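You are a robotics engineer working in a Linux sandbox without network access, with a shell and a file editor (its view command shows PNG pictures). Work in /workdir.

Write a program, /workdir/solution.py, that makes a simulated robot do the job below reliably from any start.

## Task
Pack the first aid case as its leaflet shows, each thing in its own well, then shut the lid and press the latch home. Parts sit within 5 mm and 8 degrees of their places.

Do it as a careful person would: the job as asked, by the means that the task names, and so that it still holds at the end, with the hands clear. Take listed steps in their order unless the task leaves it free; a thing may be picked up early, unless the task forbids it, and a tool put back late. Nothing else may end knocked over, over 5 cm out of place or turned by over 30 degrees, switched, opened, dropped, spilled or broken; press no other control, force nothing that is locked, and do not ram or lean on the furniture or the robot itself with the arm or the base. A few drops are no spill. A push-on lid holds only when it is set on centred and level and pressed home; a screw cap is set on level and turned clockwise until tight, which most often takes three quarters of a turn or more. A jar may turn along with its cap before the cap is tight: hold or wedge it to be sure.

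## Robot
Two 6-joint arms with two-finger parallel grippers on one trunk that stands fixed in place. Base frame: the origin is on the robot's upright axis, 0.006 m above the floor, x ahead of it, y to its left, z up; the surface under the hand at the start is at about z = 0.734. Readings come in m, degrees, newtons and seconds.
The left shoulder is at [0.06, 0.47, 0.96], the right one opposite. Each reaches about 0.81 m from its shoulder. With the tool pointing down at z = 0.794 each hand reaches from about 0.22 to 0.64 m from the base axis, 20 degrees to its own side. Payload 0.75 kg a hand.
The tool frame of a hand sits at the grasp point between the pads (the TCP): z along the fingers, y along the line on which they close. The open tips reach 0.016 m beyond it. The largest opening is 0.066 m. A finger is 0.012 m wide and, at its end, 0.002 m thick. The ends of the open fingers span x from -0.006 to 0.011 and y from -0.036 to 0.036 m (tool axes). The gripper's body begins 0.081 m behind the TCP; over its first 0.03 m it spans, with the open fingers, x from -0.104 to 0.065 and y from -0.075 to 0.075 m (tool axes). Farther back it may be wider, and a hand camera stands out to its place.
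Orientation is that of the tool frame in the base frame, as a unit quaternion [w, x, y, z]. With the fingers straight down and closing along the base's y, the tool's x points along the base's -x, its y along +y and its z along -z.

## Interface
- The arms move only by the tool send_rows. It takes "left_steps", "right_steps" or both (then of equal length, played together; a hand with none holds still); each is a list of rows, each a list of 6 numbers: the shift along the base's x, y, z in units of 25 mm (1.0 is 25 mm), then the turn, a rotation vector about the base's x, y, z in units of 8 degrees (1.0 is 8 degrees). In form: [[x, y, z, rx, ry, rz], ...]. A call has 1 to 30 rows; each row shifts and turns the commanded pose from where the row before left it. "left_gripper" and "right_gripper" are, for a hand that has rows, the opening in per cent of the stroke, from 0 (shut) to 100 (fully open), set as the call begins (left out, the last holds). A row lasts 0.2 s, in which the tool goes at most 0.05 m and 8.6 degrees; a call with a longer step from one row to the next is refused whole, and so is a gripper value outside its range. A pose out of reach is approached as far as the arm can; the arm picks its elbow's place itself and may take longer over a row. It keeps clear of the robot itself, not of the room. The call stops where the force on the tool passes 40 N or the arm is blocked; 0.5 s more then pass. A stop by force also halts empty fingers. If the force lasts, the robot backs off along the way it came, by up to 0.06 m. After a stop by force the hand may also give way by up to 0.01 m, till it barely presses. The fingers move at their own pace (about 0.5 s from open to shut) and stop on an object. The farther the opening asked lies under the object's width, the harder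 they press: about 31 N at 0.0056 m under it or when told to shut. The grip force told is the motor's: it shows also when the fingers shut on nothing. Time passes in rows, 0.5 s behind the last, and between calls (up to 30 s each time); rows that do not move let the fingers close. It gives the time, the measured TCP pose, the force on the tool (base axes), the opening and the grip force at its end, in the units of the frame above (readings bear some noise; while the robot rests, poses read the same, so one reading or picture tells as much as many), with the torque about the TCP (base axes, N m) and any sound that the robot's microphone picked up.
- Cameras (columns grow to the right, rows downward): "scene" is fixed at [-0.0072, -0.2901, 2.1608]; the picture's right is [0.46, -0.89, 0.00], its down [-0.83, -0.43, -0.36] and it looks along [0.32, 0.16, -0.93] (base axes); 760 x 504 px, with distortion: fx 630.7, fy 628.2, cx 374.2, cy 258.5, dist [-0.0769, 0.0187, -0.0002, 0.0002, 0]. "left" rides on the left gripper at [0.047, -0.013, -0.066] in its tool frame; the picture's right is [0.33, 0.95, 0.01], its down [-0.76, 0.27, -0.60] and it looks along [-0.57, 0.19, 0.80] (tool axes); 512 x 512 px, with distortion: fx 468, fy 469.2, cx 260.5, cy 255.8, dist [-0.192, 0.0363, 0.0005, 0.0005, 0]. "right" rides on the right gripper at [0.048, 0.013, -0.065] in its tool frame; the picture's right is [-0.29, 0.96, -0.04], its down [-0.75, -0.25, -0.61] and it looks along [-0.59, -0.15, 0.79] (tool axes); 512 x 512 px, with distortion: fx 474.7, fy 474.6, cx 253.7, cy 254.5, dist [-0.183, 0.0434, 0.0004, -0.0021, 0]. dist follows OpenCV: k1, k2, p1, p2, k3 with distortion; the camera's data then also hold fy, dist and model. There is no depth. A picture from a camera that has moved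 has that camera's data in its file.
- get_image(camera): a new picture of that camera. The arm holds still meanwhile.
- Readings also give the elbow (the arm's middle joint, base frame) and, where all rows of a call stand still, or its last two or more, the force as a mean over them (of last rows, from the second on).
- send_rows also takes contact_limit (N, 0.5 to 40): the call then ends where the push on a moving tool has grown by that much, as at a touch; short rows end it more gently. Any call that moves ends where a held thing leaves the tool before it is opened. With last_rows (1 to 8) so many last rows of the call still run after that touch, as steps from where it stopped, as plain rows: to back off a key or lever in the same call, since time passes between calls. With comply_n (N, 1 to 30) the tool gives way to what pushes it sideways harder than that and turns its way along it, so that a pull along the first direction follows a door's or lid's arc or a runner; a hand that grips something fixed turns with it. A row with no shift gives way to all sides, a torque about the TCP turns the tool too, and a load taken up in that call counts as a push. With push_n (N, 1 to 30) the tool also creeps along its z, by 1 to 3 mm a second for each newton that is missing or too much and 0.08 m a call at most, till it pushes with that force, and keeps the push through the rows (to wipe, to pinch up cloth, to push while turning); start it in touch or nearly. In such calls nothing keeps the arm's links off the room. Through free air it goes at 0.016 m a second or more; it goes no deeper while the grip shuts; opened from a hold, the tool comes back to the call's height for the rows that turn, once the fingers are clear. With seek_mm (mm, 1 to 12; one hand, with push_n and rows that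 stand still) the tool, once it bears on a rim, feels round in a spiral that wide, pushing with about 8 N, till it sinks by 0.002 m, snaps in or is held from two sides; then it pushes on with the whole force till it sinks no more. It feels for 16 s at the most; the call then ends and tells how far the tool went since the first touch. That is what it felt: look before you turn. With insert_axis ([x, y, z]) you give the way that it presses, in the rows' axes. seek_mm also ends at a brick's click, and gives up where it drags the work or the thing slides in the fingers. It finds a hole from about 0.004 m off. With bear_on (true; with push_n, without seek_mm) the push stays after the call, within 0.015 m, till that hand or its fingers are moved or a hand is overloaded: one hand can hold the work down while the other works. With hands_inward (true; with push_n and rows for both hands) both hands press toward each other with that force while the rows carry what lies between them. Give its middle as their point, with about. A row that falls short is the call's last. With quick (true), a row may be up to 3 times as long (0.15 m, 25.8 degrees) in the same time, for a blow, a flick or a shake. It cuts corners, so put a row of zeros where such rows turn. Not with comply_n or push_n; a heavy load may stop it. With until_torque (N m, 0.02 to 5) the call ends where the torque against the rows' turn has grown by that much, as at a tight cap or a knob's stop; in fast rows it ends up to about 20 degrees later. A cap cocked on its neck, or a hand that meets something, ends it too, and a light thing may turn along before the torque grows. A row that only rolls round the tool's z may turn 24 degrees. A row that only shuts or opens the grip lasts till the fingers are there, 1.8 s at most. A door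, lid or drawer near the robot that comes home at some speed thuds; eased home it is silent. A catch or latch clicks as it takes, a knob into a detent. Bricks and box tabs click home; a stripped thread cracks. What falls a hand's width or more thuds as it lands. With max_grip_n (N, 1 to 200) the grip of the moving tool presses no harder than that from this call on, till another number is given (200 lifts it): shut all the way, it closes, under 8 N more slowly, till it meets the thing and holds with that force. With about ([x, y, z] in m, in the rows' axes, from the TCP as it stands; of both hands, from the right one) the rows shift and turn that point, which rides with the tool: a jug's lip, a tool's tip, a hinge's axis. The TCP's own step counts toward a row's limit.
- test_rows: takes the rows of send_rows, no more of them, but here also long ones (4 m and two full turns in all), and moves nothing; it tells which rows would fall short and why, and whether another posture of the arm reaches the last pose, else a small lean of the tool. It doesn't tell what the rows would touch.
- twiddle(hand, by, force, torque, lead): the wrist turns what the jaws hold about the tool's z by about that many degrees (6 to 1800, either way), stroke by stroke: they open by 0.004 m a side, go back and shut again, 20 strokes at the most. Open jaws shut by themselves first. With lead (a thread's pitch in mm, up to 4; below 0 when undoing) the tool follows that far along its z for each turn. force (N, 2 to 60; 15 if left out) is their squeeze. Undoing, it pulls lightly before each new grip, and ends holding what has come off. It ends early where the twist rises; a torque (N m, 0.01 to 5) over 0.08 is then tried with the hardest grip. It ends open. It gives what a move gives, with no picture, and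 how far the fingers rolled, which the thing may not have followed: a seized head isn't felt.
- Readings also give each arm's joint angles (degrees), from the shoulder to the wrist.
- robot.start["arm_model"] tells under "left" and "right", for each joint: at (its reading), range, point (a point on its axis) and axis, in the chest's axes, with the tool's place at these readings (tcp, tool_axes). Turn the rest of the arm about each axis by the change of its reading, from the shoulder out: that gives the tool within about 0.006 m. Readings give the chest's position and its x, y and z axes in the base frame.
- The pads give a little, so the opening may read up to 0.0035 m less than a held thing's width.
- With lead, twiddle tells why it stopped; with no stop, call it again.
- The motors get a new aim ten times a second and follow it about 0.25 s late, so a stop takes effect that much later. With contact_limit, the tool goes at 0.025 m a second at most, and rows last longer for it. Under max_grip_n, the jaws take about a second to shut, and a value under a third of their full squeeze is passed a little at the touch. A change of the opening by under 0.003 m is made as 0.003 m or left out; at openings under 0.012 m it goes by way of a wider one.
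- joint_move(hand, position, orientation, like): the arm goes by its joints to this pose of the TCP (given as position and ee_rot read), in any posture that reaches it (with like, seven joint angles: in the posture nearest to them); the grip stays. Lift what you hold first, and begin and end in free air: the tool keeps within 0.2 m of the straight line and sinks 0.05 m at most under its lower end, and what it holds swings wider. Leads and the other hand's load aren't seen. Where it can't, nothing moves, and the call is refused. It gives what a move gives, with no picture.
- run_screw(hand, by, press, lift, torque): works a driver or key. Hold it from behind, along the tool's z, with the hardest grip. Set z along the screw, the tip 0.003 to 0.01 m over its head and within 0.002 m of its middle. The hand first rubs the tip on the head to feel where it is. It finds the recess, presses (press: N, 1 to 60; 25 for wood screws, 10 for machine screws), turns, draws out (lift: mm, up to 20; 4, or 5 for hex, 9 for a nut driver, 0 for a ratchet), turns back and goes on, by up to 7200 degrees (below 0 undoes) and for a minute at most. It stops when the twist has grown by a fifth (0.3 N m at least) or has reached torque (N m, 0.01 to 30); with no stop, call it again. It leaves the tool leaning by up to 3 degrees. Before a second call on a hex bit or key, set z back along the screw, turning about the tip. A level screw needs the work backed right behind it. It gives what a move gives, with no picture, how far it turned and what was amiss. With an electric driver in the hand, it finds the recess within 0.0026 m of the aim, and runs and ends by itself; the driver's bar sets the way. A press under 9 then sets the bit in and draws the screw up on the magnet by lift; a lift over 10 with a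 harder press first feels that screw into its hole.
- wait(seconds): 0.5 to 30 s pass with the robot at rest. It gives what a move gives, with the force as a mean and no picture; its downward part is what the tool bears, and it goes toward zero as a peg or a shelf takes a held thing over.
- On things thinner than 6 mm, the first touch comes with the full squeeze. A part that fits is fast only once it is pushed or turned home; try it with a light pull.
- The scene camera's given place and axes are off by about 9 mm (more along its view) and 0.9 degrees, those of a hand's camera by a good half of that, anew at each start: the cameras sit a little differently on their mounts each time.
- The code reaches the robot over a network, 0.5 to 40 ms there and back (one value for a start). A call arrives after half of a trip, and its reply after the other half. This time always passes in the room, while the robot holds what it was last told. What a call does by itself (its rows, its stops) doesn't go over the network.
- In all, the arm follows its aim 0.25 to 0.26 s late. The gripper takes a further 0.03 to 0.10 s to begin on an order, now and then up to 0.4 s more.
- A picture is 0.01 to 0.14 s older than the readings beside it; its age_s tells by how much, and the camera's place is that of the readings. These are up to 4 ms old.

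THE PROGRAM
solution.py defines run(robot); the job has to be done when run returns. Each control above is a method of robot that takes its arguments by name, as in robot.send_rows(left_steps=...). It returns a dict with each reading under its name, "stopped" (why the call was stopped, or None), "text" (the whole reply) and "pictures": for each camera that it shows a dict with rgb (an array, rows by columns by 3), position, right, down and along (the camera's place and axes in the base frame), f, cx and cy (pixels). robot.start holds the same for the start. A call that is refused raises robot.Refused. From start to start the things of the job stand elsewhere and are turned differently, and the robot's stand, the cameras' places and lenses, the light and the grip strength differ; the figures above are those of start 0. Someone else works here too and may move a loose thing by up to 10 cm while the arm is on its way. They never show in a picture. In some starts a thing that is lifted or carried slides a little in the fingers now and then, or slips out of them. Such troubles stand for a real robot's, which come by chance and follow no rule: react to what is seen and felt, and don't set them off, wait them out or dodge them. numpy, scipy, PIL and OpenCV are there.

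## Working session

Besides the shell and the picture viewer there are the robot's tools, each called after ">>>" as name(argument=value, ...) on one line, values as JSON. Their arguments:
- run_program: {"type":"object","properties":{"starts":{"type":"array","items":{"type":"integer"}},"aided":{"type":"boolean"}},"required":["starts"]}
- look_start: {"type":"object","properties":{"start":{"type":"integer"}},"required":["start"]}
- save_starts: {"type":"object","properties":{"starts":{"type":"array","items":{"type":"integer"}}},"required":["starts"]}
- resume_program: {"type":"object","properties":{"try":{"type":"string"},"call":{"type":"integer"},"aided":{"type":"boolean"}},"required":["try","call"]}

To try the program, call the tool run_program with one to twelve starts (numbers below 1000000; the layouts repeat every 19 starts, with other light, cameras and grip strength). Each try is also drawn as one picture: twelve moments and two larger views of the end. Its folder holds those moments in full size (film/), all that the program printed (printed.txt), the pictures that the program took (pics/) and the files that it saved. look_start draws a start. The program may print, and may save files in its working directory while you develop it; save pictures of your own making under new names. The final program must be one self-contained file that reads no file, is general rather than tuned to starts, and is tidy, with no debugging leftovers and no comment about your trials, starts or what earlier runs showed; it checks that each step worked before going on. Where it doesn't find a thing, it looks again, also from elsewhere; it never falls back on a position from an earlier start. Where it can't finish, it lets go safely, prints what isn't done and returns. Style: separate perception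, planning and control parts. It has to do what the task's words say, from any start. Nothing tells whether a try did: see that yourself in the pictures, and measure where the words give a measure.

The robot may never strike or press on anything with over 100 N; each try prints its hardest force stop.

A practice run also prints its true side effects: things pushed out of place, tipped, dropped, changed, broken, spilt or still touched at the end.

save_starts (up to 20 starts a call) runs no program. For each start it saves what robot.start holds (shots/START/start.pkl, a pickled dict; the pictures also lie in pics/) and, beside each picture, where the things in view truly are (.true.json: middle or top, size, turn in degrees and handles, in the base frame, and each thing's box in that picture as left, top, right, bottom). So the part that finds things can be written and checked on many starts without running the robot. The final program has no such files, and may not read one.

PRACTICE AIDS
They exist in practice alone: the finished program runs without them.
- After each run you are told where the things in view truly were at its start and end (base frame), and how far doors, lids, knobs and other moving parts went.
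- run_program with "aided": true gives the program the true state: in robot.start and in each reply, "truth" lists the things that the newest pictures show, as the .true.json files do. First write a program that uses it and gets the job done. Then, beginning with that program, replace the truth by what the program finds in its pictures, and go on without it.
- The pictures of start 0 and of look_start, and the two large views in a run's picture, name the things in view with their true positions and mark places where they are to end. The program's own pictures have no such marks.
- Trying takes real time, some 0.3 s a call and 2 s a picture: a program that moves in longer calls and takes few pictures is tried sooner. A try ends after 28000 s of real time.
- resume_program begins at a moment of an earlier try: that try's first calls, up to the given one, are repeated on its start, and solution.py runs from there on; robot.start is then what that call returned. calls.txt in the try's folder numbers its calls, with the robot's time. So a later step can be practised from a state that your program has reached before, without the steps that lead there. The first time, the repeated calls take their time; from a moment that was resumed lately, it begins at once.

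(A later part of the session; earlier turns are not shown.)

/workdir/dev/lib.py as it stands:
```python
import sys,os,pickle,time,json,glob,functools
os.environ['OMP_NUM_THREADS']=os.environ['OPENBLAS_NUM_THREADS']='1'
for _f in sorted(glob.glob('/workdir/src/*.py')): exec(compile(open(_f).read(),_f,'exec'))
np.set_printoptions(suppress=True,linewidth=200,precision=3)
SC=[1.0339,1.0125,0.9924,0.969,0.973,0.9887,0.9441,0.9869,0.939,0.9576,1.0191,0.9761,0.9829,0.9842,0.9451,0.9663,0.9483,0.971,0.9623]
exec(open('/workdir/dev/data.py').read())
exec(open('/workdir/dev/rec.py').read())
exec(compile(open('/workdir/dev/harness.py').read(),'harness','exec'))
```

```bash
cd /workdir; ls; wc -l src/*.py dev/*.py; cat solution.py; tail -60 runs/014_start1/log.txt | cut -c1-220
```

```text
dev
pics
runs
shots
solution.py
src
start0
tmp
tools_survey.py
    85 src/00_geometry.py
   174 src/10_shape.py
    89 src/15_robot.py
   216 src/20_things.py
   208 src/30_edges.py
   261 src/35_world.py
   339 src/40_find.py
   228 src/50_plan.py
   400 src/55_tasks.py
    99 src/60_control.py
   381 src/70_job.py
    38 src/90_run.py
    17 dev/armfit.py
    46 dev/ba.py
    31 dev/base0.py
    37 dev/data.py
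    33 dev/exp_common.py
   105 dev/harness.py
    51 dev/kin0.py
     8 dev/lib.py
    34 dev/mock.py
    60 dev/rec.py
    27 dev/show.py
    23 dev/t_find.py
     9 dev/t_mock.py
    32 dev/t_plan.py
     7 dev/t_state.py
  3038 total
exec(open('/workdir/dev/lib.py').read())
PATIENCE=3
def run(robot):
    job=begin(robot,('013_start1',123)); w=job.world
    try:
        w.first(PURPLE_CARTON).astray=True
        job.persist(job.pack)
    except Exception as e: print(repr(e)[:100]); log(traceback.format_exc())
    checkpoint(); print(G.r.n,round(time.process_time()))
[204]    case sc 0.76 col 1.00 sh 0.17 n 188 sur 1.1
[204]    yello sc 0.62 col 0.84 sh 1.00 n 214 sur 0.8
[205]  grip l 53.8 -> 53.9 0.0 
[206]  move l seize by -18.4 -14.3 -40.7 miss 0.5 -1.1 1.7 | -0.2 -0.2 0.1 F [ 3. -2.  4.] w 0.0539  
[207]  move l seize by 4.5 -0.0 -15.8 miss 0.2 0.1 1.0 | 0.0 -0.0 -0.1 F [-10.   6.   3.] w 0.0539  
[208] PIC l pick seize
[208]    yello sc 0.53 col 0.23 sh 0.78 n 133 sur 1.0
[208] DONE yello l seat c3 [-250.0 105.5 -6.4 / 0.3] Setback('the yellow plaster carton is not where it should be')
[209]  grip l 66.0 -> 66.0 0.0 
[211] PIC l find_again sweep
[213] PIC l find_again sweep
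[215] PIC l find_again sweep
[217] PIC l find_again make_sure
[217]    case sc 0.85 col 1.00 sh 0.09 n 36 sur 0.4
[217] MOVE yello l seat c3 grip (0.0 31.6 36.5 | 116.4 -116.4 20.5) cpu 19
[220] PIC l pick seize
[220]    case sc 0.78 col 1.00 sh 0.11 n 143 sur 1.0
[220]    yello sc 0.62 col 0.80 sh 1.00 n 265 sur 1.2
[221]  grip l 47.8 -> 48.0 0.1 
[222]  move l seize by -10.1 -28.6 -60.8 miss -1.3 1.0 -1.6 | 0.2 -0.2 0.2 F [-13.  10.   1.] w 0.048  
[223]  move l seize by 3.8 -1.6 -13.2 miss -0.4 -1.1 0.5 | 0.1 0.2 0.2 F [-12.  10.   2.] w 0.048  
[224] PIC l pick seize
[224]    yello sc 0.54 col 0.22 sh 0.81 n 137 sur 0.5
[224] DONE yello l seat c3 [-249.8 105.9 -6.4 / 0.3] Setback('the yellow plaster carton is not where it should be')
[225]  grip l 66.0 -> 66.0 0.1 
[228] PIC l find_again sweep
[230] PIC l find_again sweep
[232] PIC l find_again sweep
[234] PIC l find_again make_sure
[234] MOVE yello l seat c2 grip (0.0 -31.6 36.5 | -116.4 -116.4 -20.5) cpu 22
[237] PIC l pick seize
[237]    case sc 0.88 col 1.00 sh 0.08 n 145 sur 2.2
[237]    yello sc 0.74 col 0.98 sh 1.00 n 265 sur 1.4
[238]  grip l 53.8 -> 53.9 0.1 
[239]  move l seize by 36.5 25.9 -44.7 miss 0.4 0.2 -0.8 | -0.2 -0.3 -0.2 F [-12.   9.   0.] w 0.0539  
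[240]  move l seize by 4.6 -1.4 -13.3 miss 0.5 0.7 -0.1 | -0.2 -0.4 0.2 F [-12.   8.   3.] w 0.0539  
[241] PIC l pick seize
[241]    yello sc 0.53 col 0.23 sh 0.78 n 133 sur 1.4
[241] DONE yello l seat c2 [-250.3 105.9 -6.5 / 0.7] Setback('the yellow plaster carton is not where it should be')
[241] Traceback (most recent call last):
  File "solution.py", line 7, in run
    job.persist(job.pack)
    ~~~~~~~~~~~^^^^^^^^^^
  File "/workdir/src/90_run.py", line 28, in persist
    return step()
  File "/workdir/src/90_run.py", line 38, in pack
    self.packer.carry_out(move)
    ~~~~~~~~~~~~~~~~~~~~~^^^^^^
  File "harness", line 23, in <lambda>
  File "harness", line 62, in _
  File "/workdir/src/70_job.py", line 374, in carry_out
    self.pick(move)
    ~~~~~~~~~^^^^^^
  File "/workdir/src/70_job.py", line 217, in pick
    self.seize(move)
    ~~~~~~~~~~^^^^^^
  File "/workdir/src/70_job.py", line 209, in seize
    raise lost(thing)
<run_path>.Setback: the yellow plaster carton is not where it should be
```

```bash
cd /workdir; cat src/70_job.py src/90_run.py
```

```text
PARKED = np.array([14, -20, 85, 0, 110, 0]) * DEG
ON_TABLE, IN_GRIP, TUMBLED = doubt(4, 4, 0.4, 0.3, 0.3, 6), doubt(1.5, 0.6, 1.5, 2, 3, 2), doubt(5, 5, 5, 10, 10, 10)


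class Hands:
    """Moves the two arms about and looks at things with them."""

    def __init__(self, robot, world, motion, eyes):
        self.world, self.motion, self.eyes = world, motion, eyes
        self.arms = {hand: Arm(robot, world, hand) for hand in HANDS}

    def grip(self, hand, opening, squeeze=None):
        return self.arms[hand].grip(opening, squeeze)

    def slide(self, hand, tool, pace=0.02, **options):
        self.arms[hand].follow([self.motion.line(hand, self.world.tool(hand), tool)], pace, **options)

    def settle(self, hand, tool, within):
        """Go to a pose and correct what the joints' friction leaves over."""
        for _ in range(4):
            miss = self.world.tool(hand)[:3, 3] - tool[:3, 3]
            if np.linalg.norm(miss * [1, 1, 0.4]) < within:
                break
            self.slide(hand, tool, 0.01, learning=0.6)

    def go(self, hand, q):
        route = self.motion.route(hand, q)
        if route is None:
            raise Setback("no free way for the arm")
        self.arms[hand].follow([via[None] for via in route])

    def way_out(self, hand, tool, without=(), least=0.03):
        obstacles = Obstacles.around(self.world, without)
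        pose = self.motion.way_out(Body.now(self.world, hand), obstacles, tool, least)
        if pose is None:
            raise Setback("no room for the hand")
        return pose

    def withdraw(self, hand, without=()):
        tool = self.world.tool(hand)
        try:
            pose = self.way_out(hand, tool, without)
        except Setback:
            pose = shift(*0.1 * unit(Z - tool[:3, 2])) @ tool
        self.slide(hand, pose, 0.012)

    def park(self, hand):
        if travel(self.world.joints(hand), PARKED * MIRROR[hand]) > 0.05:
            self.go(hand, PARKED * MIRROR[hand])

    def look_at(self, hand, points, distance, least=0.0, **preferences):
        """A view of the points from a good place, or None if the hand can get to none."""
        if not self.world.load(hand) and self.world.stances[hand].opening < STROKE - 4 * MM:
            self.grip(hand, STROKE)
        for q, share in self.motion.viewpoints(hand, points, distance, **preferences)[:5]:
            if share > least and self.motion.route(hand, q):
                self.go(hand, q)
                return self.eyes.take(hand)
        return None


class Survey:
    """Finds out where everything is, and how the arms err."""

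    def __init__(self, world, hands, eyes):
        self.world, self.hands, self.eyes, self.finder = world, hands, eyes, Finder(world, eyes)

    def begin(self):
        world, views = self.world, []
        for hand in HANDS:
            self.hands.slide(hand, shift(z=max(1.15 - world.tool(hand)[2, 3], 0.01)) @ world.tool(hand))
        for hand in HANDS:
            self.hands.park(hand)
        area = np.mgrid[0.27:0.8:0.035, -0.78:0.6:0.035, 0:1].reshape(3, -1).T + (world.table + 0.015) * Z
        for view in self.sweep(area, views, 0.45, 14):
            if self.finder.things([CASE], [view], doubt(10, 10, 0.3, 0.1, 0.1, 5)):
                break
        else:
            raise Setback("the case is nowhere to be seen")
        world.loosen(world.first(CASE), doubt(40, 40, 0, 0, 0, 6))
        self.eyes.confirm(view, world.first(CASE))
        for hand in (view.hand, other_hand(view.hand)):
            views += self.calibrate(hand)
        list(self.sweep(area, views, 0.45, 8))
        self.finder.desk(views)
        self.finder.leaflet(views)
        world.unknown = 0.125
        self.search(views)
        world.unknown = 0.0

    def calibrate(self, hand):
        """Look at the case with the wrist turned in many ways."""
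        case, views, good = self.world.first(CASE), [], 0
        for roll in (0, 70, 140, -70, -140, -30, 30, 100, -100):
            near = np.array([45, 0, 70, 0, 90, roll]) * DEG * MIRROR[hand]
            view = self.hands.look_at(hand, self.world.points(case), 0.38, near=near, effort=1.0)
            if view:
                views.append(view)
                good += bool(self.eyes.confirm(view, case))
            if good == 5:
                break
        self.hands.park(hand)
        return views

    def sweep(self, area, views, distance, most):
        """Adds views, and yields them, till nearly all free points of the area are seen twice."""
        world = self.world
        if world.first(CASE):
            local = carry(scaled(inverse(world.within(CASE, np.eye(4))), 1), area)
            area = area[(block_distance(local - CASE_BULK.middle, CASE_BULK.blocks[0, 3:]) > 0.01) | (local[:, 2] > 0.04)]
        seen = sum((self.eyes.in_sight(view, area) for view in views), np.zeros(len(area)))
        for _ in range(most):
            wanted = np.vstack([area[seen < 2], area[seen < 1]])
            if len(wanted) < 0.03 * len(area) + 1:
                break
            left = wanted[:, 1] > -0.03
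            hand = HANDS[int(left.mean() < 0.5)]
            self.hands.park(other_hand(hand))
            view = self.hands.look_at(hand, wanted[left == (hand == "left")], distance, effort=0.05)
            if view:
                views.append(view)
                seen += self.eyes.in_sight(view, area)
                yield view

    def search(self, views):
        """Find all that is missing on the table, and make sure of each thing by a closer look."""
        world = self.world
        area = carry(shift(z=world.table + 0.015) @ world.desk, np.mgrid[-0.33:0.25:0.03, -0.58:0.59:0.03, 0:1].reshape(3, -1).T)
        behind = carry(inverse(world.leaflet[1]), area)
        area = area[(behind[:, 2] > 0) | (np.abs(behind[:, 1]) > world.leaflet[0].half[1])]
        for distance in (0.4, 0.33, 0.28, 0.28):
            self.make_sure(self.finder.things(world.missing(), views, ON_TABLE) if views else [])
            if not world.missing():
                return
            views = list(self.sweep(area, [], distance, 10))
        raise Setback("not found: " + ", ".join(kind.name for kind in world.missing()))

    def find_again(self, thing):
        """Look for a thing around where it was, then in the case, then everywhere."""
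        world, kind = self.world, thing.kind
        place, contents = world.pose(thing)[:3, 3] * [1, 1, 0], world.contents(thing)
        world.things = [other for other in world.things if other is not thing and other not in contents]
        around = np.mgrid[-0.12:0.13:0.03, -0.12:0.13:0.03, 0:1].reshape(3, -1).T
        around = around[np.linalg.norm(around, axis=1) < 0.135] + place + (world.table + 0.015) * Z
        world.unknown = 0.3 if kind is CASE else 0.125
        self.make_sure(self.finder.things([kind], list(self.sweep(around, [], 0.32, 4)), ON_TABLE))
        if kind in world.missing() and kind is not CASE:
            inside = carry(world.within(CASE, np.eye(4)), np.mgrid[-0.11:0.12:0.02, -0.06:0.07:0.02, 0.07:0.12:0.04].reshape(3, -1).T)
            self.make_sure(self.finder.things([kind], list(self.sweep(inside, [], 0.28, 3)), TUMBLED, True))
        for other in contents:
            other.holder = world.first(kind) if other.holder is thing else other.holder
        world.things += contents * bool(world.first(kind))
        if not world.first(CASE):
            raise Setback("the case is nowhere to be seen")
        self.search([])
        world.unknown = 0.0

    def make_sure(self, things):
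        world, waiting = self.world, sorted(things, key=lambda thing: self.world.pose(thing)[1, 3])
        doubted = []
        while waiting:
            first = waiting[0]
            place = world.pose(first)[:3, 3]
            group = [thing for thing in waiting if np.linalg.norm(world.pose(thing)[:3, 3] - place) < 0.15 and first not in doubted]
            hand = HANDS[int(place[1] < 0)]
            self.hands.park(other_hand(hand))
            view = self.hands.look_at(hand, np.vstack([world.points(thing, most=20) for thing in group + [first]]), 0.26)
            if view:
                self.eyes.confirm(view, world.first(CASE))
                waiting = [thing for thing in waiting if not self.eyes.certain(view, thing)]
            if first in waiting and first in doubted:
                waiting.remove(first)
                world.things.remove(first)
            doubted.append(first)


class Packer:
    """Carries out single moves of things."""

    def __init__(self, world, hands, eyes, planner):
        self.world, self.hands, self.eyes, self.planner = world, hands, eyes, planner

    def review(self, view, thing):
        """Check the case and the loose things in a view; tells whether `thing` is where it should be."""
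        world = self.world
        others = [other for other in world.things if other is not thing and (other.holder is None or other.kind is TRAY)]
        for other in others:
            self.eyes.confirm(view, other)
        return self.eyes.confirm(view, thing)

    def seize(self, move):
        world, hands, hand, thing = self.world, self.hands, move.hand, move.thing
        hands.park(other_hand(hand))
        planned = world.pose(thing)
        world.loosen(thing, doubt(2, 2, 0, 0, 0, 2))
        view = hands.look_at(hand, world.points(thing), 0.13 + 1.5 * thing.kind.shape.reach,
                             near=solve_joints(hand, planned @ move.grip), effort=1.0, slant=(0, 60))
        if view and self.review(view, thing) is False:
            raise lost(thing)
        obstacles = Obstacles.around(world, [thing, *move.nudged] if move.width > 0.01 else [])
        plays = np.array([24, 18, 12] if move.width > 0.01 and not move.nudged else [12]) * MM
        plays = plays if np.allclose(move.grip, move.held) else np.array([STROKE])
        hands.grip(hand, hands.motion.opening(hand, obstacles, world.pose(thing) @ move.grip, move.width + plays))
        entry = hands.way_out(hand, world.pose(thing) @ move.grip, move.nudged, 0.04)
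        hands.go(hand, solve_joints(hand, entry))
        back = unit(entry[:3, 3] - (world.pose(thing) @ move.grip)[:3, 3])
        hands.slide(hand, shift(*0.025 * back) @ world.pose(thing) @ move.grip, 0.012, learning=0.7)
        if self.review(self.eyes.take(hand), thing) is False:
            raise lost(thing)
        hands.settle(hand, world.pose(thing) @ move.grip, 1.3 * MM)
        width = hands.grip(hand, 0.0, thing.kind.squeeze)
        if not -7 * MM < width - move.width < 8 * MM:
            raise Setback(f"the grip on the {thing.kind.name} is {width / MM:.0f} mm wide")

    def pick(self, move):
        world, hand, thing = self.world, move.hand, move.thing
        self.seize(move)
        slip = to_step(inverse(world.tool(hand)) @ world.pose(thing) @ move.held) * [1, 0, 1, 0, 1, 0]
        world.put(thing, world.tool(hand) @ to_pose(slip) @ inverse(move.held), IN_GRIP, hand)
        thing.seat = None

    def slide_case(self, move):
        world, hands, hand, case = self.world, self.hands, move.hand, move.thing
        self.seize(move)
        grip, before = inverse(world.pose(case)) @ world.tool(hand), world.pose(case)
        try:
            hands.slide(hand, shift(z=-MM) @ move.goal @ shift(z=(before - move.goal)[2, 3]) @ grip, 0.008, learning=0.0)
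        finally:
            hands.grip(hand, move.width + PICK_PLAY)
            step = to_step(inverse(before) @ world.tool(hand) @ inverse(grip)) * [1, 1, 0, 0, 0, 1]
            world.put(case, before @ to_pose(step), doubt(7, 7, 0.3, 0.1, 0.1, 7))
        hands.withdraw(hand)

    def inspect_load(self, hand):
        """Measure how the held thing sits in the fingers; tells how far it has shifted."""
        world, thing = self.world, self.world.load(hand)
        before, view = world.in_hand(thing), self.eyes.take(hand)
        for spread in (doubt(0.7, 0.2, 0.7, 0.4, 1.5, 0.4), doubt(5, 0.5, 5, 1.5, 8, 1.5)):
            world.loosen(thing, spread)
            if self.review(view, thing):
                break
        return offset(thing.kind, before, world.in_hand(thing))

    def witness(self, hand, seat):
        """Let the other hand look at the held thing, if the holding hand's own camera can't place it."""
        world, thing, other = self.world, self.world.load(hand), other_hand(hand)
        foot = inverse(world.pose(thing))[:3, :3] @ Z * -seat.kind.rests[seat.rest][2, 3]
        spread = world.uncertainty(lambda state: carry(inverse(world.pose(world.first(seat.holder), state)) @ world.pose(thing, state), foot[None])[:, 0, :2])
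        if np.sqrt(np.trace(spread)) > 0.7 * MM:
            points = np.vstack([world.points(thing, most=50), world.points(world.first(CASE), most=15)])
            view = self.hands.look_at(other, points, 0.22, 0.1, slant=(25, 75), rises=(-0.05, 0.0, 0.05), effort=0.05)
            if view:
                self.review(view, thing)

    def place(self, move):
        world, hands, hand, thing, goal = self.world, self.hands, move.hand, move.thing, move.goal
        seat = goal if isinstance(goal, Seat) else None

        def holder():
            return world.holder_pose(seat) if seat else shift(z=world.table)

        def aim(lift):
            return shift(z=lift) @ holder() @ target @ inverse(world.in_hand(thing))

        hands.withdraw(hand, move.nudged)
        self.inspect_load(hand)
        for attempt in range(5):
            pose = self.planner.placing(thing, move.width, goal)
            if pose is None:
                raise Setback(f"the {thing.kind.name} sits badly in the fingers")
            target, lift = inverse(holder()) @ pose, 0.012
            if seat:
                bottom = world.points(thing, world.seat_pose(seat))[:, 2].min()
                lift = max(bottom + seat.depth * MM * world.scale - world.points(thing, pose)[:, 2].min() + 0.006, 0.0)
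            hands.park(other_hand(hand))
            hands.go(hand, solve_joints(hand, hands.way_out(hand, aim(lift), least=0.02)))
            if self.inspect_load(hand) > 3 * MM and attempt < 2:
                continue
            entry = world.tool(hand)[:3, 3] - aim(lift)[:3, 3]
            for part in (0.8, 0.3, 0.0)[int(np.linalg.norm(entry) < 0.05):]:
                hands.slide(hand, shift(*part * entry * [part, part, 1]) @ aim(lift), 0.012, learning=0.7)
            if seat:
                self.inspect_load(hand)
                self.witness(hand, seat)
                hands.settle(hand, aim(lift), 0.8 * MM)
            if self.lower(hand, aim, lift):
                break
            hands.slide(hand, aim(lift), 0.01)
            hands.park(other_hand(hand))
            hands.withdraw(hand)
        else:
            raise Setback(f"the {thing.kind.name} won't go in")
        self.let_go(move, seat)

    def lower(self, hand, aim, lift):
        """Lower the held thing by stages; tells whether it went all the way."""
        for height in [lift - 0.02] * int(lift > 0.028) + [0.0]:
            self.hands.slide(hand, aim(height), 0.006, learning=0.0)
            if self.world.tool(hand)[2, 3] - aim(height)[2, 3] > 5 * MM:
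                return False
        return True

    def let_go(self, move, seat):
        world, hands, hand, thing = self.world, self.hands, move.hand, move.thing
        pose = world.pose(thing)
        hands.grip(hand, hands.motion.opening(hand, Obstacles.around(world), world.tool(hand), move.width + np.array([16, 12, 8, 5]) * MM))
        ideal = (world.seat_pose(seat) if seat else move.goal) @ thing.kind.symmetry
        ideal = ideal[np.argmin(np.linalg.norm(ideal - pose, axis=(1, 2)))]
        world.put(thing, ideal, doubt(2.5, 2.5, 2.5, 3, 3, 3) if seat else ON_TABLE, seat and world.first(seat.holder))
        hands.park(other_hand(hand))
        hands.withdraw(hand, [thing])

    def verify(self, move):
        thing = move.thing
        for _ in range(2):
            view = self.hands.look_at(move.hand, self.world.points(thing), 0.15 + 1.5 * thing.kind.shape.reach)
            if view and self.review(view, thing):
                return
        raise lost(thing)

    def verify_seat(self, hand, thing, seat):
        """Weigh, in one view or more, whether the thing sits in its seat or askew."""
        world, views = self.world, []
        ideal = scaled(seat.pose, world.scale)
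        for _ in range(3):
            view = self.hands.look_at(hand, world.points(thing), 0.14 + 1.5 * thing.kind.shape.reach, slant=(10, 45),
                                      unlike=[world.camera(view)[:3, 3] for view in views])
            if not view:
                break
            views.append(view)
            self.review(view, thing.holder)
            seated, _ = self.eyes.suppose(views, thing, ideal, doubt(*seat.play, 0.7, 1, 1, 2))
            free, pose = self.eyes.suppose(views, thing, ideal, doubt(4, 4, 5, 5, 5, 5))
            close = np.linalg.norm((pose - ideal)[:3, 3]) < 4.5 * MM and twist(thing.kind, pose, ideal) < 7 * DEG
            if seated > 0.27 and seated > free * (0.8 if close or len(views) > 1 else 1):
                world.put(thing, world.seat_pose(seat), doubt(*seat.play, 0.7, 1, 1, 2), thing.holder)
                self.eyes.confirm(view, thing)
                thing.seat = seat
                return
        if not views or free < 0.35:
            raise lost(thing)
        world.put(thing, world.holder_pose(seat) @ pose, doubt(1, 1, 1, 1, 1, 1), thing.holder)
        if not close:
            raise Setback(f"the {thing.kind.name} sits askew")
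        thing.seat = seat

    def free(self, hand):
        """After a setback: put down what the hand holds, and bring it out into the open."""
        world, hands, thing = self.world, self.hands, self.world.load(hand)
        width = world.stances[hand].opening
        if thing and hands.arms[hand].holds():
            for rests in (thing.kind.rests[:1], thing.kind.rests):
                spots = self.planner.spots(thing, Obstacles.around(world), rests)
                goal = self.planner.placing(thing, width, spots) if len(spots) else None
                if goal is not None:
                    move = Move(thing, hand, None, None, width, goal, 0.0)
                    self.place(move)
                    return self.verify(move)
            raise Setback(f"there is no place to put the {thing.kind.name} down")
        if thing:
            world.put(thing, world.pose(thing), ON_TABLE)
            thing.astray = True
        astray = [thing for thing in world.things if thing.astray and thing.kind is not CASE]
        obstacles = Obstacles.around(world, astray)
        if hands.arms[hand].gripped is not None:
            hands.grip(hand, hands.motion.opening(hand, obstacles, world.tool(hand), width + np.array([16, 12, 8]) * MM))
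        if obstacles.clearance(Body.now(world, hand), world.joints(hand)[None])[0] < 0.015:
            hands.withdraw(hand, astray)

    def carry_out(self, move):
        if move.thing.kind is CASE:
            self.slide_case(move)
        else:
            self.pick(move)
            self.place(move)
        if isinstance(move.goal, Seat):
            self.verify_seat(move.hand, move.thing, move.goal)
        else:
            self.verify(move)


PATIENCE = 25


class Job:
    def __init__(self, robot):
        self.world = world = World(robot.start)
        motion, eyes = MotionPlanner(world), Eyes(robot, world)
        self.planner, self.hands = PackingPlanner(world, motion), Hands(robot, world, motion, eyes)
        self.survey, self.packer = Survey(world, self.hands, eyes), Packer(world, self.hands, eyes, self.planner)
        self.case_planner = CasePlanner(world, self.planner)
        self.setbacks = 0

    def next_moves(self):
        move = self.planner.packing_move() or self.planner.freeing_move()
        moves = [move] if move else self.case_planner.moves(self.planner.pairs())
        if not moves:
            raise Setback("no hand can bring the next thing to its place")
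        return moves

    def persist(self, step):
        """Run a step till it goes through, putting things right after each setback."""
        while True:
            try:
                for hand in HANDS:
                    self.packer.free(hand)
                for thing in [thing for thing in self.world.things if thing.astray]:
                    self.survey.find_again(thing)
                return step()
            except Setback as setback:
                self.setbacks += 1
                if self.setbacks > PATIENCE:
                    raise
                print(f"Trying again: {setback}.")

    def pack(self):
        while not all(self.world.filled(seat) for seat in SEATS):
            for move in self.next_moves():
                self.packer.carry_out(move)
```

```bash
cd /workdir; cat src/40_find.py src/60_control.py
```

```text
# The tints that each colour takes: chroma and its spread, first when pale or shaded, then when full.
PALETTE = np.array([[(-0.09, -0.09, 0.030), (-0.12, -0.13, 0.040)], [(-0.02, -0.06, 0.035), (0.03, 0.07, 0.045)],
                    [(0.14, -0.11, 0.045), (0.11, -0.24, 0.050)], [(0.07, -0.45, 0.070), (0.16, -1.70, 0.120)],
                    [(0.04, 0.22, 0.060), (0.45, 0.80, 0.150)], [(-0.19, 0.01, 0.045), (-0.40, 0.25, 0.110)],
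                    [(0.28, -0.28, 0.070), (0.55, -0.80, 0.150)], [(0.45, -0.03, 0.100), (1.30, -0.10, 0.200)],
                    [(-0.35, -0.24, 0.070), (-1.20, -0.60, 0.180)]], np.float32)
IS_TABLE, IS_WHITE, IS_BEIGE, IS_YELLOW, IS_PURPLE, IS_BLUE, IS_BROWN, IS_RED, IS_GREEN, IN_VIEW = range(10)


def palette_odds(tints):
    start, run = PALETTE[:, 0].T, (PALETTE[:, 1] - PALETTE[:, 0]).T
    red, blue = (tints[..., k, None] - start[k] for k in (0, 1))
    part = np.clip((red * run[0] + blue * run[1]) / (run[0] ** 2 + run[1] ** 2), 0, 1)
    return np.exp(-0.5 * ((red - part * run[0]) ** 2 + (blue - part * run[1]) ** 2) / (start[2] + part * run[2]) ** 2)


def classify(picture):
    """For every second pixel, how well it passes for each colour of the palette (0 to 255)."""
    rgb, valid = picture.gain * cv2.blur(picture.raw, (3, 3))[::2, ::2], picture.valid[::2, ::2]
    light = np.log(rgb.max(-1) + 15)
    light -= np.percentile(light[valid], 50) if valid.any() else 0
    odds = palette_odds(chroma(rgb))
    odds /= np.maximum(odds.max(-1, keepdims=True), 0.03)
    odds[..., IS_WHITE] *= np.clip(2 * light + 2.3, 0, 1)
    return (255 * valid[..., None] * np.dstack([odds, valid])).astype(np.uint8)


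def on_plane(camera, rays, height):
    """Where a camera's rays meet a level plane."""
    rays = rays @ camera[:3, :3].T
    return camera[:3, 3] + rays * (height - camera[2, 3]) / np.minimum(rays[..., 2:], -1e-3)


def climb(score, guesses, vary, rounds, random, families=1):
    """Improves the best guesses by ever smaller random changes; gives them with their scores."""
    for size in np.geomspace(1, 0.12, rounds):
        brood = np.concatenate([guesses[None], vary(guesses, size * random.normal(size=(400 // families, len(guesses), 6)))])
        scores = score(brood.reshape((-1,) + guesses.shape[1:])).reshape(brood.shape[:2])
        guesses = brood[scores.argmax(0), np.arange(len(guesses))]
    return guesses, scores.max(0)


class Pattern:
    """Points on a shape with their colours, and points just around it that should lack them."""

    def __init__(self, kind, random):
        shape, rows = kind.shape, []
        for way in unit(random.normal(size=(150, 3)) + 2.5 * Z * (kind in (CASE, TRAY))):
            eye = shape.middle + way
            rays = shape.middle + random.uniform(-1, 1, (30, 3)) * shape.half - eye
            depth, normal, colour = shape.cast(eye, rays)
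            rows.append(np.c_[eye + depth[:, None] * rays, normal, colour][np.isfinite(depth)])
        rows = np.vstack(rows)
        colours = palette_odds(chroma(rows[:, 6:])).argmax(1)
        share = np.bincount(colours)[colours] ** -0.7
        picks = random.choice(len(rows), 200 if kind is CASE else 90, False, share / share.sum())
        self.points, self.normals, self.colours = rows[picks, :3], rows[picks, 3:6], colours[picks]
        ways = unit(random.normal(size=(600, 3)))
        height = shape.skin[:500] @ ways.T
        outermost = (height > height.max(0) - 1.5 * MM) * random.uniform(size=height.shape)
        picks = np.flatnonzero(outermost.any(1))[:90]
        self.ways = ways[outermost[picks].argmax(1)]
        self.halo, self.contrast = shape.skin[picks] + 5 * MM * self.ways, 0.1 if kind is CASE else 0.6

    def score(self, view, camera, poses, scale):
        """How well a picture bears out each of the poses."""
        poses = scaled(inverse(camera) @ poses, 1 / scale).astype(np.float32)
        towards = unit(inverse(poses)[:, :3, 3])
        u, v = view.cells(carry(poses, self.points.astype(np.float32)))
        facing, agreement = np.maximum(towards @ self.normals.T, 0), view.classes[v, u, self.colours]
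        telling = np.maximum(agreement, view.classes[v, u, IN_VIEW]).clip(80)
        inside = (facing * agreement).sum(1) / ((facing * telling).sum(1) + 1e-9)
        u, v = view.cells(carry(poses, self.halo.astype(np.float32)))
        grazing = np.exp(-(towards @ self.ways.T / 0.3) ** 2)
        outside = np.max([view.classes[v, u, colour] for colour in set(self.colours)], 0) / 255
        return inside - self.contrast * (grazing * outside).sum(1) / (grazing.sum(1) + 1e-9)


class Eyes:
    """Takes pictures with the hands' cameras and checks in them what the world believes."""

    def __init__(self, robot, world):
        self.robot, self.world = robot, world
        self.tints = {hand: np.zeros((100, 100)) for hand in HANDS}
        self.gains = {hand: np.ones(3, np.float32) for hand in HANDS}

    def take(self, hand):
        world = self.world
        picture = Picture(self.robot.get_image(camera=hand)["pictures"][hand])
        picture.hide_fingers(world.mount(hand), world.stances[hand].opening)
        picture.gain = self.gains[hand]
        view = View(hand, picture, world.stances)
        if world.camera(view)[2, 3] > world.table + 0.33:
            self._balance(view)
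        view.classes = classify(picture)
        return view

    def _balance(self, view):
        """Set the camera's colour gains so that the commonest tint on the table is the table's."""
        picture, camera = view.picture, self.world.camera(view)
        pixels = np.argwhere(picture.valid[::8, ::8])[:, ::-1] * 8
        spots = on_plane(camera, picture.rays(pixels), self.world.table)
        bare = trace(self.world.solids(camera), picture.rays(pixels), Z)[2] < 0
        u, v = pixels[bare & (np.abs(spots[:, 0] - 0.43) < 0.17) & (np.abs(spots[:, 1] + 0.1) < 0.45)].T
        self.tints[view.hand] += np.histogram2d(*chroma(cv2.blur(picture.rgb, (7, 7))[v, u]).T, 100, [(-0.6, 0.4)] * 2)[0]
        counts = cv2.GaussianBlur(self.tints[view.hand], (0, 0), 2.5)
        if counts.sum() > 300:
            tint = np.array(np.unravel_index(counts.argmax(), counts.shape)) / 100 - 0.595
            self.gains[view.hand][[0, 2]] = np.exp(1.1 * (chroma(TABLE) - tint))

    def likeness(self, view, thing, pose):
        """The share of a thing, posed so in the camera, that is in view, and how well its colours agree."""
        shape, picture = thing.kind.shape, view.picture
        grid = np.mgrid[-0.9:1:0.3, -0.9:1:0.3, -0.9:1:0.3].reshape(3, -1).T
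        points = carry(pose, shape.middle + grid * shape.half)
        rays = points / np.maximum(points[:, 2:], 1e-3)
        depth, _, colour = shape.cast(inverse(pose)[:3, 3], rays @ pose[:3, :3])
        others = self.world.solids(self.world.camera(view), [thing], view.stances)
        seen = (depth < trace(others, rays, Z)[0]) & picture.shows(picture.project(points))
        u, v = view.cells(points[seen])
        agreement = view.classes[v, u, palette_odds(chroma(colour[seen])).argmax(1)] / 255
        return seen.sum() / max(np.isfinite(depth).sum(), 1), agreement.sum() / max(seen.sum(), 1)

    def examine(self, view, thing):
        """The match of a thing in a view, or None if too little of it is in sight."""
        if self.likeness(view, thing, self.world.seen_from(view, thing))[0] < 0.06:
            return None
        match = self.world.match(view, thing)
        if match is None or match.count < 25:
            return None
        match.share, match.colour = self.likeness(view, thing, match.pose)
        return match

    def confirm(self, view, thing):
        """Whether the view shows the thing where it is believed to be; None if it can't tell."""
        match = self.examine(view, thing)
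        if match is None:
            return None
        if match.score > 0.28 and match.score * match.colour > 0.17 and match.surprise < 7:
            self.world.absorb(view, thing, match)
            return True
        return False if match.share > 0.3 else None

    def certain(self, view, thing):
        """Like `confirm`, but for a thing that may not be there at all."""
        match = self.examine(view, thing)
        if match is None or match.share < 0.6 or match.score < thing.kind.proof or match.score * match.colour < 0.22:
            return False
        self.world.absorb(view, thing, match)
        return True

    def suppose(self, views, thing, pose, spread):
        """How well the views show a thing near a pose in its holder, and where they put it there."""
        world = self.world
        with world.supposing():
            world.put(thing, world.pose(thing.holder) @ pose, spread, thing.holder)
            marks = []
            for view in views + views[:-1]:
                world.forget_drift(view.hand)
                self.confirm(view, thing.holder)
                match = self.examine(view, thing)
                marks.append(match.score * min(match.colour / 0.7, 1) ** 2 if match else 0)
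                if match:
                    world.absorb(view, thing, match)
            return np.mean(marks[-len(views):]), inverse(world.pose(thing.holder)) @ world.pose(thing)

    def in_sight(self, view, points):
        camera, world = self.world.camera(view), self.world
        local = carry(inverse(camera), points) / world.scale
        solids = world.solids(camera, (), view.stances)
        solids += [(shape, scaled(inverse(camera) @ pose, 1 / world.scale)) for shape, pose in world.covers()]
        clear = trace(solids, local / np.maximum(local[:, 2:], 1e-3), Z)[0] > local[:, 2] - 0.01
        return clear & view.picture.shows(view.picture.project(local)) & (local[:, 2] < 0.85)


class Finder:
    """Looks for the table, the leaflet and the things in views, without knowing where they are."""

    def __init__(self, world, eyes):
        self.world, self.eyes = world, eyes
        self.random = np.random.default_rng(0)
        self.patterns = {kind: Pattern(kind, self.random) for kind in [CASE] + [seat.kind for seat in SEATS]}

    def _bare(self, views, points):
        """How surely the views show the bare table at each point; 0.4 where none can tell."""
        world, total, count = self.world, 0.04, 0.1
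        hiding = [(CASE_BULK, world.within(CASE, np.eye(4)))] + world.covers()
        for view in views:
            camera, shown = inverse(world.camera(view)), view.picture.valid[::2, ::2].astype(np.uint8)
            for shape, pose in hiding:
                outline = np.column_stack(view.cells(carry(camera @ pose, shape.skin * world.scale)))
                cv2.fillConvexPoly(shown, cv2.convexHull(outline.astype(np.int32)), 0)
            u, v = view.cells(carry(camera, points))
            bare = (view.classes[v, u, IS_TABLE] > 200) & (view.classes[v, u, IS_WHITE] < 80)
            total, count = total + bare * shown[v, u], count + shown[v, u]
        return total / count

    def desk(self, views):
        """Fits the table's outline: bare table just inside it and none just outside."""
        run = np.linspace(-1, 1, 25)
        border = np.vstack([np.c_[run, 0 * run + k][:, ::order] for k in (-1, 1) for order in (1, -1)])
        rings = [border * (DESK + k * MM) for k in (-70, -35, -12, 12, 35, 70)]
        points, signs = np.pad(np.vstack(rings), ((0, 0), (0, 1))) + self.world.table * Z, np.repeat([1, -1], 300)

        def score(poses):
            return self._bare(views, carry(poses, points)) @ signs

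        self.world.desk = climb(score, shift(0.57, -0.12)[None], lambda poses, noise: poses @ to_pose(noise * doubt(30, 80, 0, 0, 0, 4)),
                                9, self.random)[0][0]

    def leaflet(self, views):
        """Fits the board by its place, turn and width: it hides the table, which shows all round it."""
        world = self.world
        along, up = np.linspace(-0.5, 0.5, 15), np.linspace(0, 0.35, 8)
        border = np.r_[np.c_[0 * along, along], np.c_[up, 0 * up + 0.5], np.c_[up, 0 * up - 0.5]]
        outward = np.repeat([(-1, 0), (0, 1), (0, -1)], (15, 8, 8), 0)
        rings = np.pad([border + k * outward for k in (-0.12, -0.05, -0.015, 0.015, 0.05, 0.12)], ((0, 0), (0, 0), (0, 1)))

        def pose(guesses):
            return shift(guesses[..., 0], guesses[..., 1], world.table + 4 * MM) @ turn(2, guesses[..., 2]) @ LEAFLET_LEAN

        def score(guesses):
            points = carry(pose(guesses), rings.reshape(-1, 3) * guesses[:, 3, None, None])
            return self._bare(views, points) @ np.repeat([-1, 1], 3 * len(border)) - ((guesses[:, 3] - 0.42) / 0.03) ** 2

        guesses = self.random.uniform([0.45, -0.75, -0.4, 0.42], [0.85, 0.45, 0.4, 0.42], (2500, 4))
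        guesses = guesses[np.argsort(-score(guesses))[:4]]
        guesses, scores = climb(score, guesses, lambda g, noise: g + noise[..., :4] * [0.015, 0.025, 0.08, 0.02], 8, self.random, 4)
        best = guesses[scores.argmax()]
        world.leaflet = leaflet_shape(best[3] + 0.012), pose(best)

    def _use_up(self, views, placed):
        """Strike from the views the colours that these shapes, with their poses and scales, account for."""
        for view in views:
            camera = inverse(self.world.camera(view))
            for shape, pose, scale in placed:
                pose = scaled(camera @ pose, 1 / scale)
                u, v = view.cells(carry(pose, shape.skin))
                cells = np.mgrid[u.min():u.max():2, v.min():v.max():2].reshape(2, -1).T
                depth, _, colour = shape.cast(inverse(pose)[:3, 3], view.picture.rays(2 * cells) @ pose[:3, :3])
                (u, v), colour = cells[np.isfinite(depth)].T, colour[np.isfinite(depth)]
                used = np.zeros_like(view.classes)
                used[v, u, palette_odds(chroma(colour)).argmax(1)] = used[v, u, IN_VIEW] = 1
                view.classes[cv2.dilate(used, np.ones((3, 3))) > 0] = 0

    def _candidates(self, kind, views, tumbled):
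        """The most promising poses of a kind, by its colours alone."""
        world, pattern, random = self.world, self.patterns[kind], self.random
        cameras = [world.camera(view) for view in views]
        key = np.bincount(pattern.colours, np.where(pattern.colours == IS_WHITE, 0.01, 1 + 9 * (pattern.colours == IS_YELLOW))).argmax()
        rests = scaled(np.array(kind.rests), world.scale)
        seeds = [np.zeros((0, 4, 4))]
        for view, camera in zip(views, cameras):
            cells = np.argwhere(view.classes[..., key] > 150)[:, ::-1]
            spots = carry(inverse(world.desk), on_plane(camera, view.picture.rays(2 * cells), world.table + 0.05))
            cells = cells[np.all(np.abs(spots[:, :2]) < DESK, 1)]
            if len(cells) < 12:
                continue
            count = 1500
            poses = turn(2, random.uniform(0, 2 * np.pi, count)) @ rests[random.integers(-len(rests), len(rests), count).clip(0)]
            poses[:, 2, 3] += world.table
            if tumbled:
                poses = shift(z=random.uniform(0, 0.1, count)) @ poses @ to_pose(random.normal(size=(count, 6)) * doubt(0, 0, 0, 20, 20, 20))
            marks = carry(poses, random.choice(pattern.points[pattern.colours == key], (count, 1)) * world.scale)[:, 0]
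            poses[:, :3, 3] += on_plane(camera, view.picture.rays(2 * random.choice(cells, count)), marks[:, 2:]) - marks
            seeds.append(poses[np.argsort(-pattern.score(view, camera, poses, world.scale))[:100]])

        def score(poses):
            scores = [pattern.score(view, camera, poses, world.scale) for view, camera in zip(views, cameras)]
            return np.average(np.sort(scores, 0)[:-4:-1], 0, (5, 3, 2)[:len(views)]) - 0.1 * np.abs(np.abs(poses[:, 2, 2]) - abs(rests[0, 2, 2])) * (not tumbled)

        def vary(poses, noise):
            steps = noise * doubt(6, 6, 6 * tumbled, 15 * tumbled, 15 * tumbled, 15)
            return shift(*np.moveaxis(poses[:, :3, 3], -1, 0)) @ to_pose(steps) @ scaled(poses, 0)

        def distinct(poses, scores, most):
            chosen = []
            for pose in poses[np.argsort(-scores)[:(scores > 0.2).sum()]]:
                if len(chosen) < most and all(offset(kind, pose, other) > 0.02 for other in chosen):
                    chosen.append(pose)
            return np.array(chosen)

        seeds = np.concatenate(seeds)
        seeds = distinct(seeds, score(seeds), 14)
        return distinct(*climb(score, seeds, vary, 6 + 8 * tumbled, random, 12), 7) if len(seeds) else []

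    def _try(self, kind, pose, views, spread):
        """How well the best views show the thing near this pose, and the pose that they give."""
        world, pattern = self.world, self.patterns[kind]
        with world.supposing():
            thing = world.add(kind, pose, spread)
            merits = [pattern.score(view, world.camera(view), pose[None], world.scale)[0] for view in views]
            best, marks = [views[k] for k in np.argsort(merits)[:-4:-1]], []
            for view in best:
                world.forget_drift(view.hand)
                match = self.eyes.examine(view, thing)
                if match and match.score > 0.2 and match.share > 0.3:
                    world.absorb(view, thing, match)
                    marks.append(match.score * match.colour)
            fitted = shift(*pose[:3, 3]) @ to_pose(world.state[thing.slot]) @ scaled(pose, 0)
        usual = abs(abs(pose[2, 2]) - abs(kind.rests[0][2, 2])) < 0.5
        return sum(sorted(marks)[-2:]) / min(len(views), 2) * (1 if usual else 0.7), fitted

    def things(self, kinds, views, spread, tumbled=False):
        """Adds to the world those of the kinds (one entry for each thing) that the views show."""
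        world, wanted, found = self.world, list(kinds), []
        views = [View(view.hand, view.picture, view.stances, classify(view.picture)) for view in views]
        known = [(thing.kind.shape, world.pose(thing)) for thing in world.things] + world.covers()
        self._use_up(views, [(*pair, world.scale) for pair in known] + ([(*world.leaflet, 1)] if world.leaflet else []))
        for rank in range(3):  # other things have white parts, so the white carton comes last
            group = [kind for kind in dict.fromkeys(kinds) if {TRAY: 0, WHITE_CARTON: 2}.get(kind, 1) == rank]
            trials = [(*self._try(kind, pose @ turn(2, spin), views, spread), kind) for kind in group
                      for pose in self._candidates(kind, views, tumbled) for spin in (0, np.pi)[:1 + (kind is TRAY)]]
            for mark, pose, kind in sorted(trials, key=lambda trial: -trial[0]):
                free = not any(self._overlap(kind, pose, thing, tumbled) for thing in world.things)
                if mark > 0.4 * kind.proof and kind in wanted and free:
                    wanted.remove(kind)
                    found.append(world.add(kind, pose, spread / 2))
                    self._use_up(views, [(kind.shape, pose, world.scale)])
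        return found

    def _overlap(self, kind, pose, thing, tumbled):
        blocks = (CASE_BULK if thing.kind is CASE and not tumbled else thing.kind.shape).blocks
        core = kind.shape.middle + (kind.shape.skin[:100] - kind.shape.middle) * np.linspace(0, 0.7, 100)[:, None]
        points = carry(scaled(inverse(self.world.pose(thing)) @ pose, 1 / self.world.scale), core)
        return block_distance(points[:, None] - blocks[:, :3], blocks[:, 3:]).min() < -0.8 * MM


def offset(kind, a, b):
    """About how far a thing's outer parts move between two poses, apart from its symmetry."""
    return np.linalg.norm(a[:3, 3] - b[:3, 3]) + twist(kind, a, b) * kind.shape.reach


def twist(kind, a, b):
    """The angle between two poses of a thing, apart from its symmetry."""
    turns = (inverse(a) @ b @ kind.symmetry)[:, :3, :3]
    return np.arccos(np.clip((turns[:, 2, 2] if kind.round else (np.trace(turns, 0, 1, 2) - 1) / 2).max(), -1, 1))


# ==================================================================================================
# Control
# ==================================================================================================

SAG = np.array([0, 0.18, 0.04, 0.6, 0.3, 0]) * DEG  # for each N m of weight
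FRICTION = np.array([0.16, 1.08, 0.3, 0.14, 0.18, 0.17]) * DEG


class Setback(Exception):
    """A step did not go as planned; the job takes stock and tries again."""


def lost(thing):
    thing.astray = True
    return Setback(f"the {thing.kind.name} is not where it should be")


class Arm:
    """Moves one arm along joint paths, leading it by what its weight and friction will take."""

    def __init__(self, robot, world, hand):
        self.robot, self.world, self.hand = robot, world, hand
        self.reply = robot.start
        self.lead = np.zeros(6)
        self.command = self._command(world.stances[hand].q, self.lead)
        self.learning = 1.0
        self.gripped = None  # the width at which the jaws shut

    def _command(self, q, lead):
        return tool_pose(self.hand, q - SAG * weight_torques(self.hand, q) + FRICTION * lead)

    def _send(self, poses, **options):
        poses = np.concatenate([[self.command], poses])
        moves = np.diff(poses[:, :3, 3], axis=0) / 0.025
        turns = to_step(poses[1:] @ inverse(poses[:-1]))[:, 3:] / (8 * DEG)
        rows = np.c_[moves, turns].tolist()
        for first in range(0, len(rows), 30):
            self.reply = self.robot.send_rows(**{f"{self.hand}_steps": rows[first:first + 30]}, **options)
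            for hand in HANDS:
                self.world.move(hand, read_joints(self.reply, hand), self.reply[f"{hand}_width"])
            if self.reply["stopped"]:
                self.command, self.learning = read_tool(self.reply, self.hand), 1.0
                raise Setback(self.reply["stopped"])
        self.command = poses[-1]

    def follow(self, legs, pace=0.04, learning=0.2, **options):
        """Go along legs (arrays of true joint angles), easing in and out of each."""
        rows, here = [], self.world.stances[self.hand].q
        state = self.world.state
        for leg in legs:
            way = np.vstack([here, leg - self.world.zero(self.hand) - state[DRIFT[self.hand]]])
            way[1:] += np.clip((way[1:] - here) / (0.2 * DEG) + self.world.stances[self.hand].sense, -1, 1) * state[PLAY[self.hand]]
            rows += self._rows(way, pace)
            here = way[-1]
        self._send(self._limit([self.command] + rows), **options)
        miss = read_tool(self.reply, self.hand)[:3, 3] - tool_pose(self.hand, here)[:3, 3]
        if learning and np.linalg.norm(miss) < (0.03 if self.learning > 0.4 else 0.008):
            error = to_step(inverse(tool_pose(self.hand, here)) @ read_tool(self.reply, self.hand)) * [0, 0, 0, 1, 1, 1]
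            gain, self.learning = max(learning, self.learning), self.learning / (1 + self.learning)
            self.command = shift(*gain * miss) @ self.command @ to_pose(gain * error)

    def _rows(self, way, pace):
        tools = tool_pose(self.hand, way)
        turning = np.linalg.norm(to_step(inverse(tools[:-1]) @ tools[1:])[:, 3:], axis=1)
        marks = np.r_[0, np.cumsum(np.maximum(travel(way[1:], way[:-1]) / pace, turning / (7 * DEG)) + 1e-6)]
        count = int(marks[-1]) + 3
        speed = np.minimum(np.minimum(np.arange(1, count + 1) / 2, np.arange(count, 0, -1) / 3), 1)
        at = np.r_[0, np.cumsum(speed)] / speed.sum() * marks[-1]
        q = np.stack([np.interp(at, marks, column) for column in way.T], 1)
        leads = []
        for change in np.diff(q, axis=0):
            self.lead = np.clip(0.5 * self.lead + change * count / (0.08 * DEG), -1, 1)
            leads.append(self.lead)
        return list(self._command(q, np.array(leads[:1] + leads)))

    @staticmethod
    def _limit(poses):
        """The poses after the first, with more put in wherever a row would be too long."""
        result = []
        for a, b in zip(poses, poses[1:]):
            step = to_step(inverse(a) @ b)
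            count = 1 + int(max(np.linalg.norm(step[:3]) / 0.049, np.linalg.norm(step[3:]) / (8.4 * DEG)))
            result += list(a @ to_pose(np.arange(1, count + 1)[:, None] / count * step))
        return result

    def grip(self, opening, squeeze=None):
        options = {f"{self.hand}_gripper": float(np.clip(100 * opening / STROKE, 0, 100))}
        if squeeze:
            options["max_grip_n"] = squeeze
        self.gripped = None if opening else STROKE
        self._send([self.command], **options)
        self.gripped = None if opening else self.world.stances[self.hand].opening
        return self.world.stances[self.hand].opening

    def holds(self):
        return self.gripped is not None and self.world.stances[self.hand].opening > max(self.gripped - 10 * MM, MM)
```

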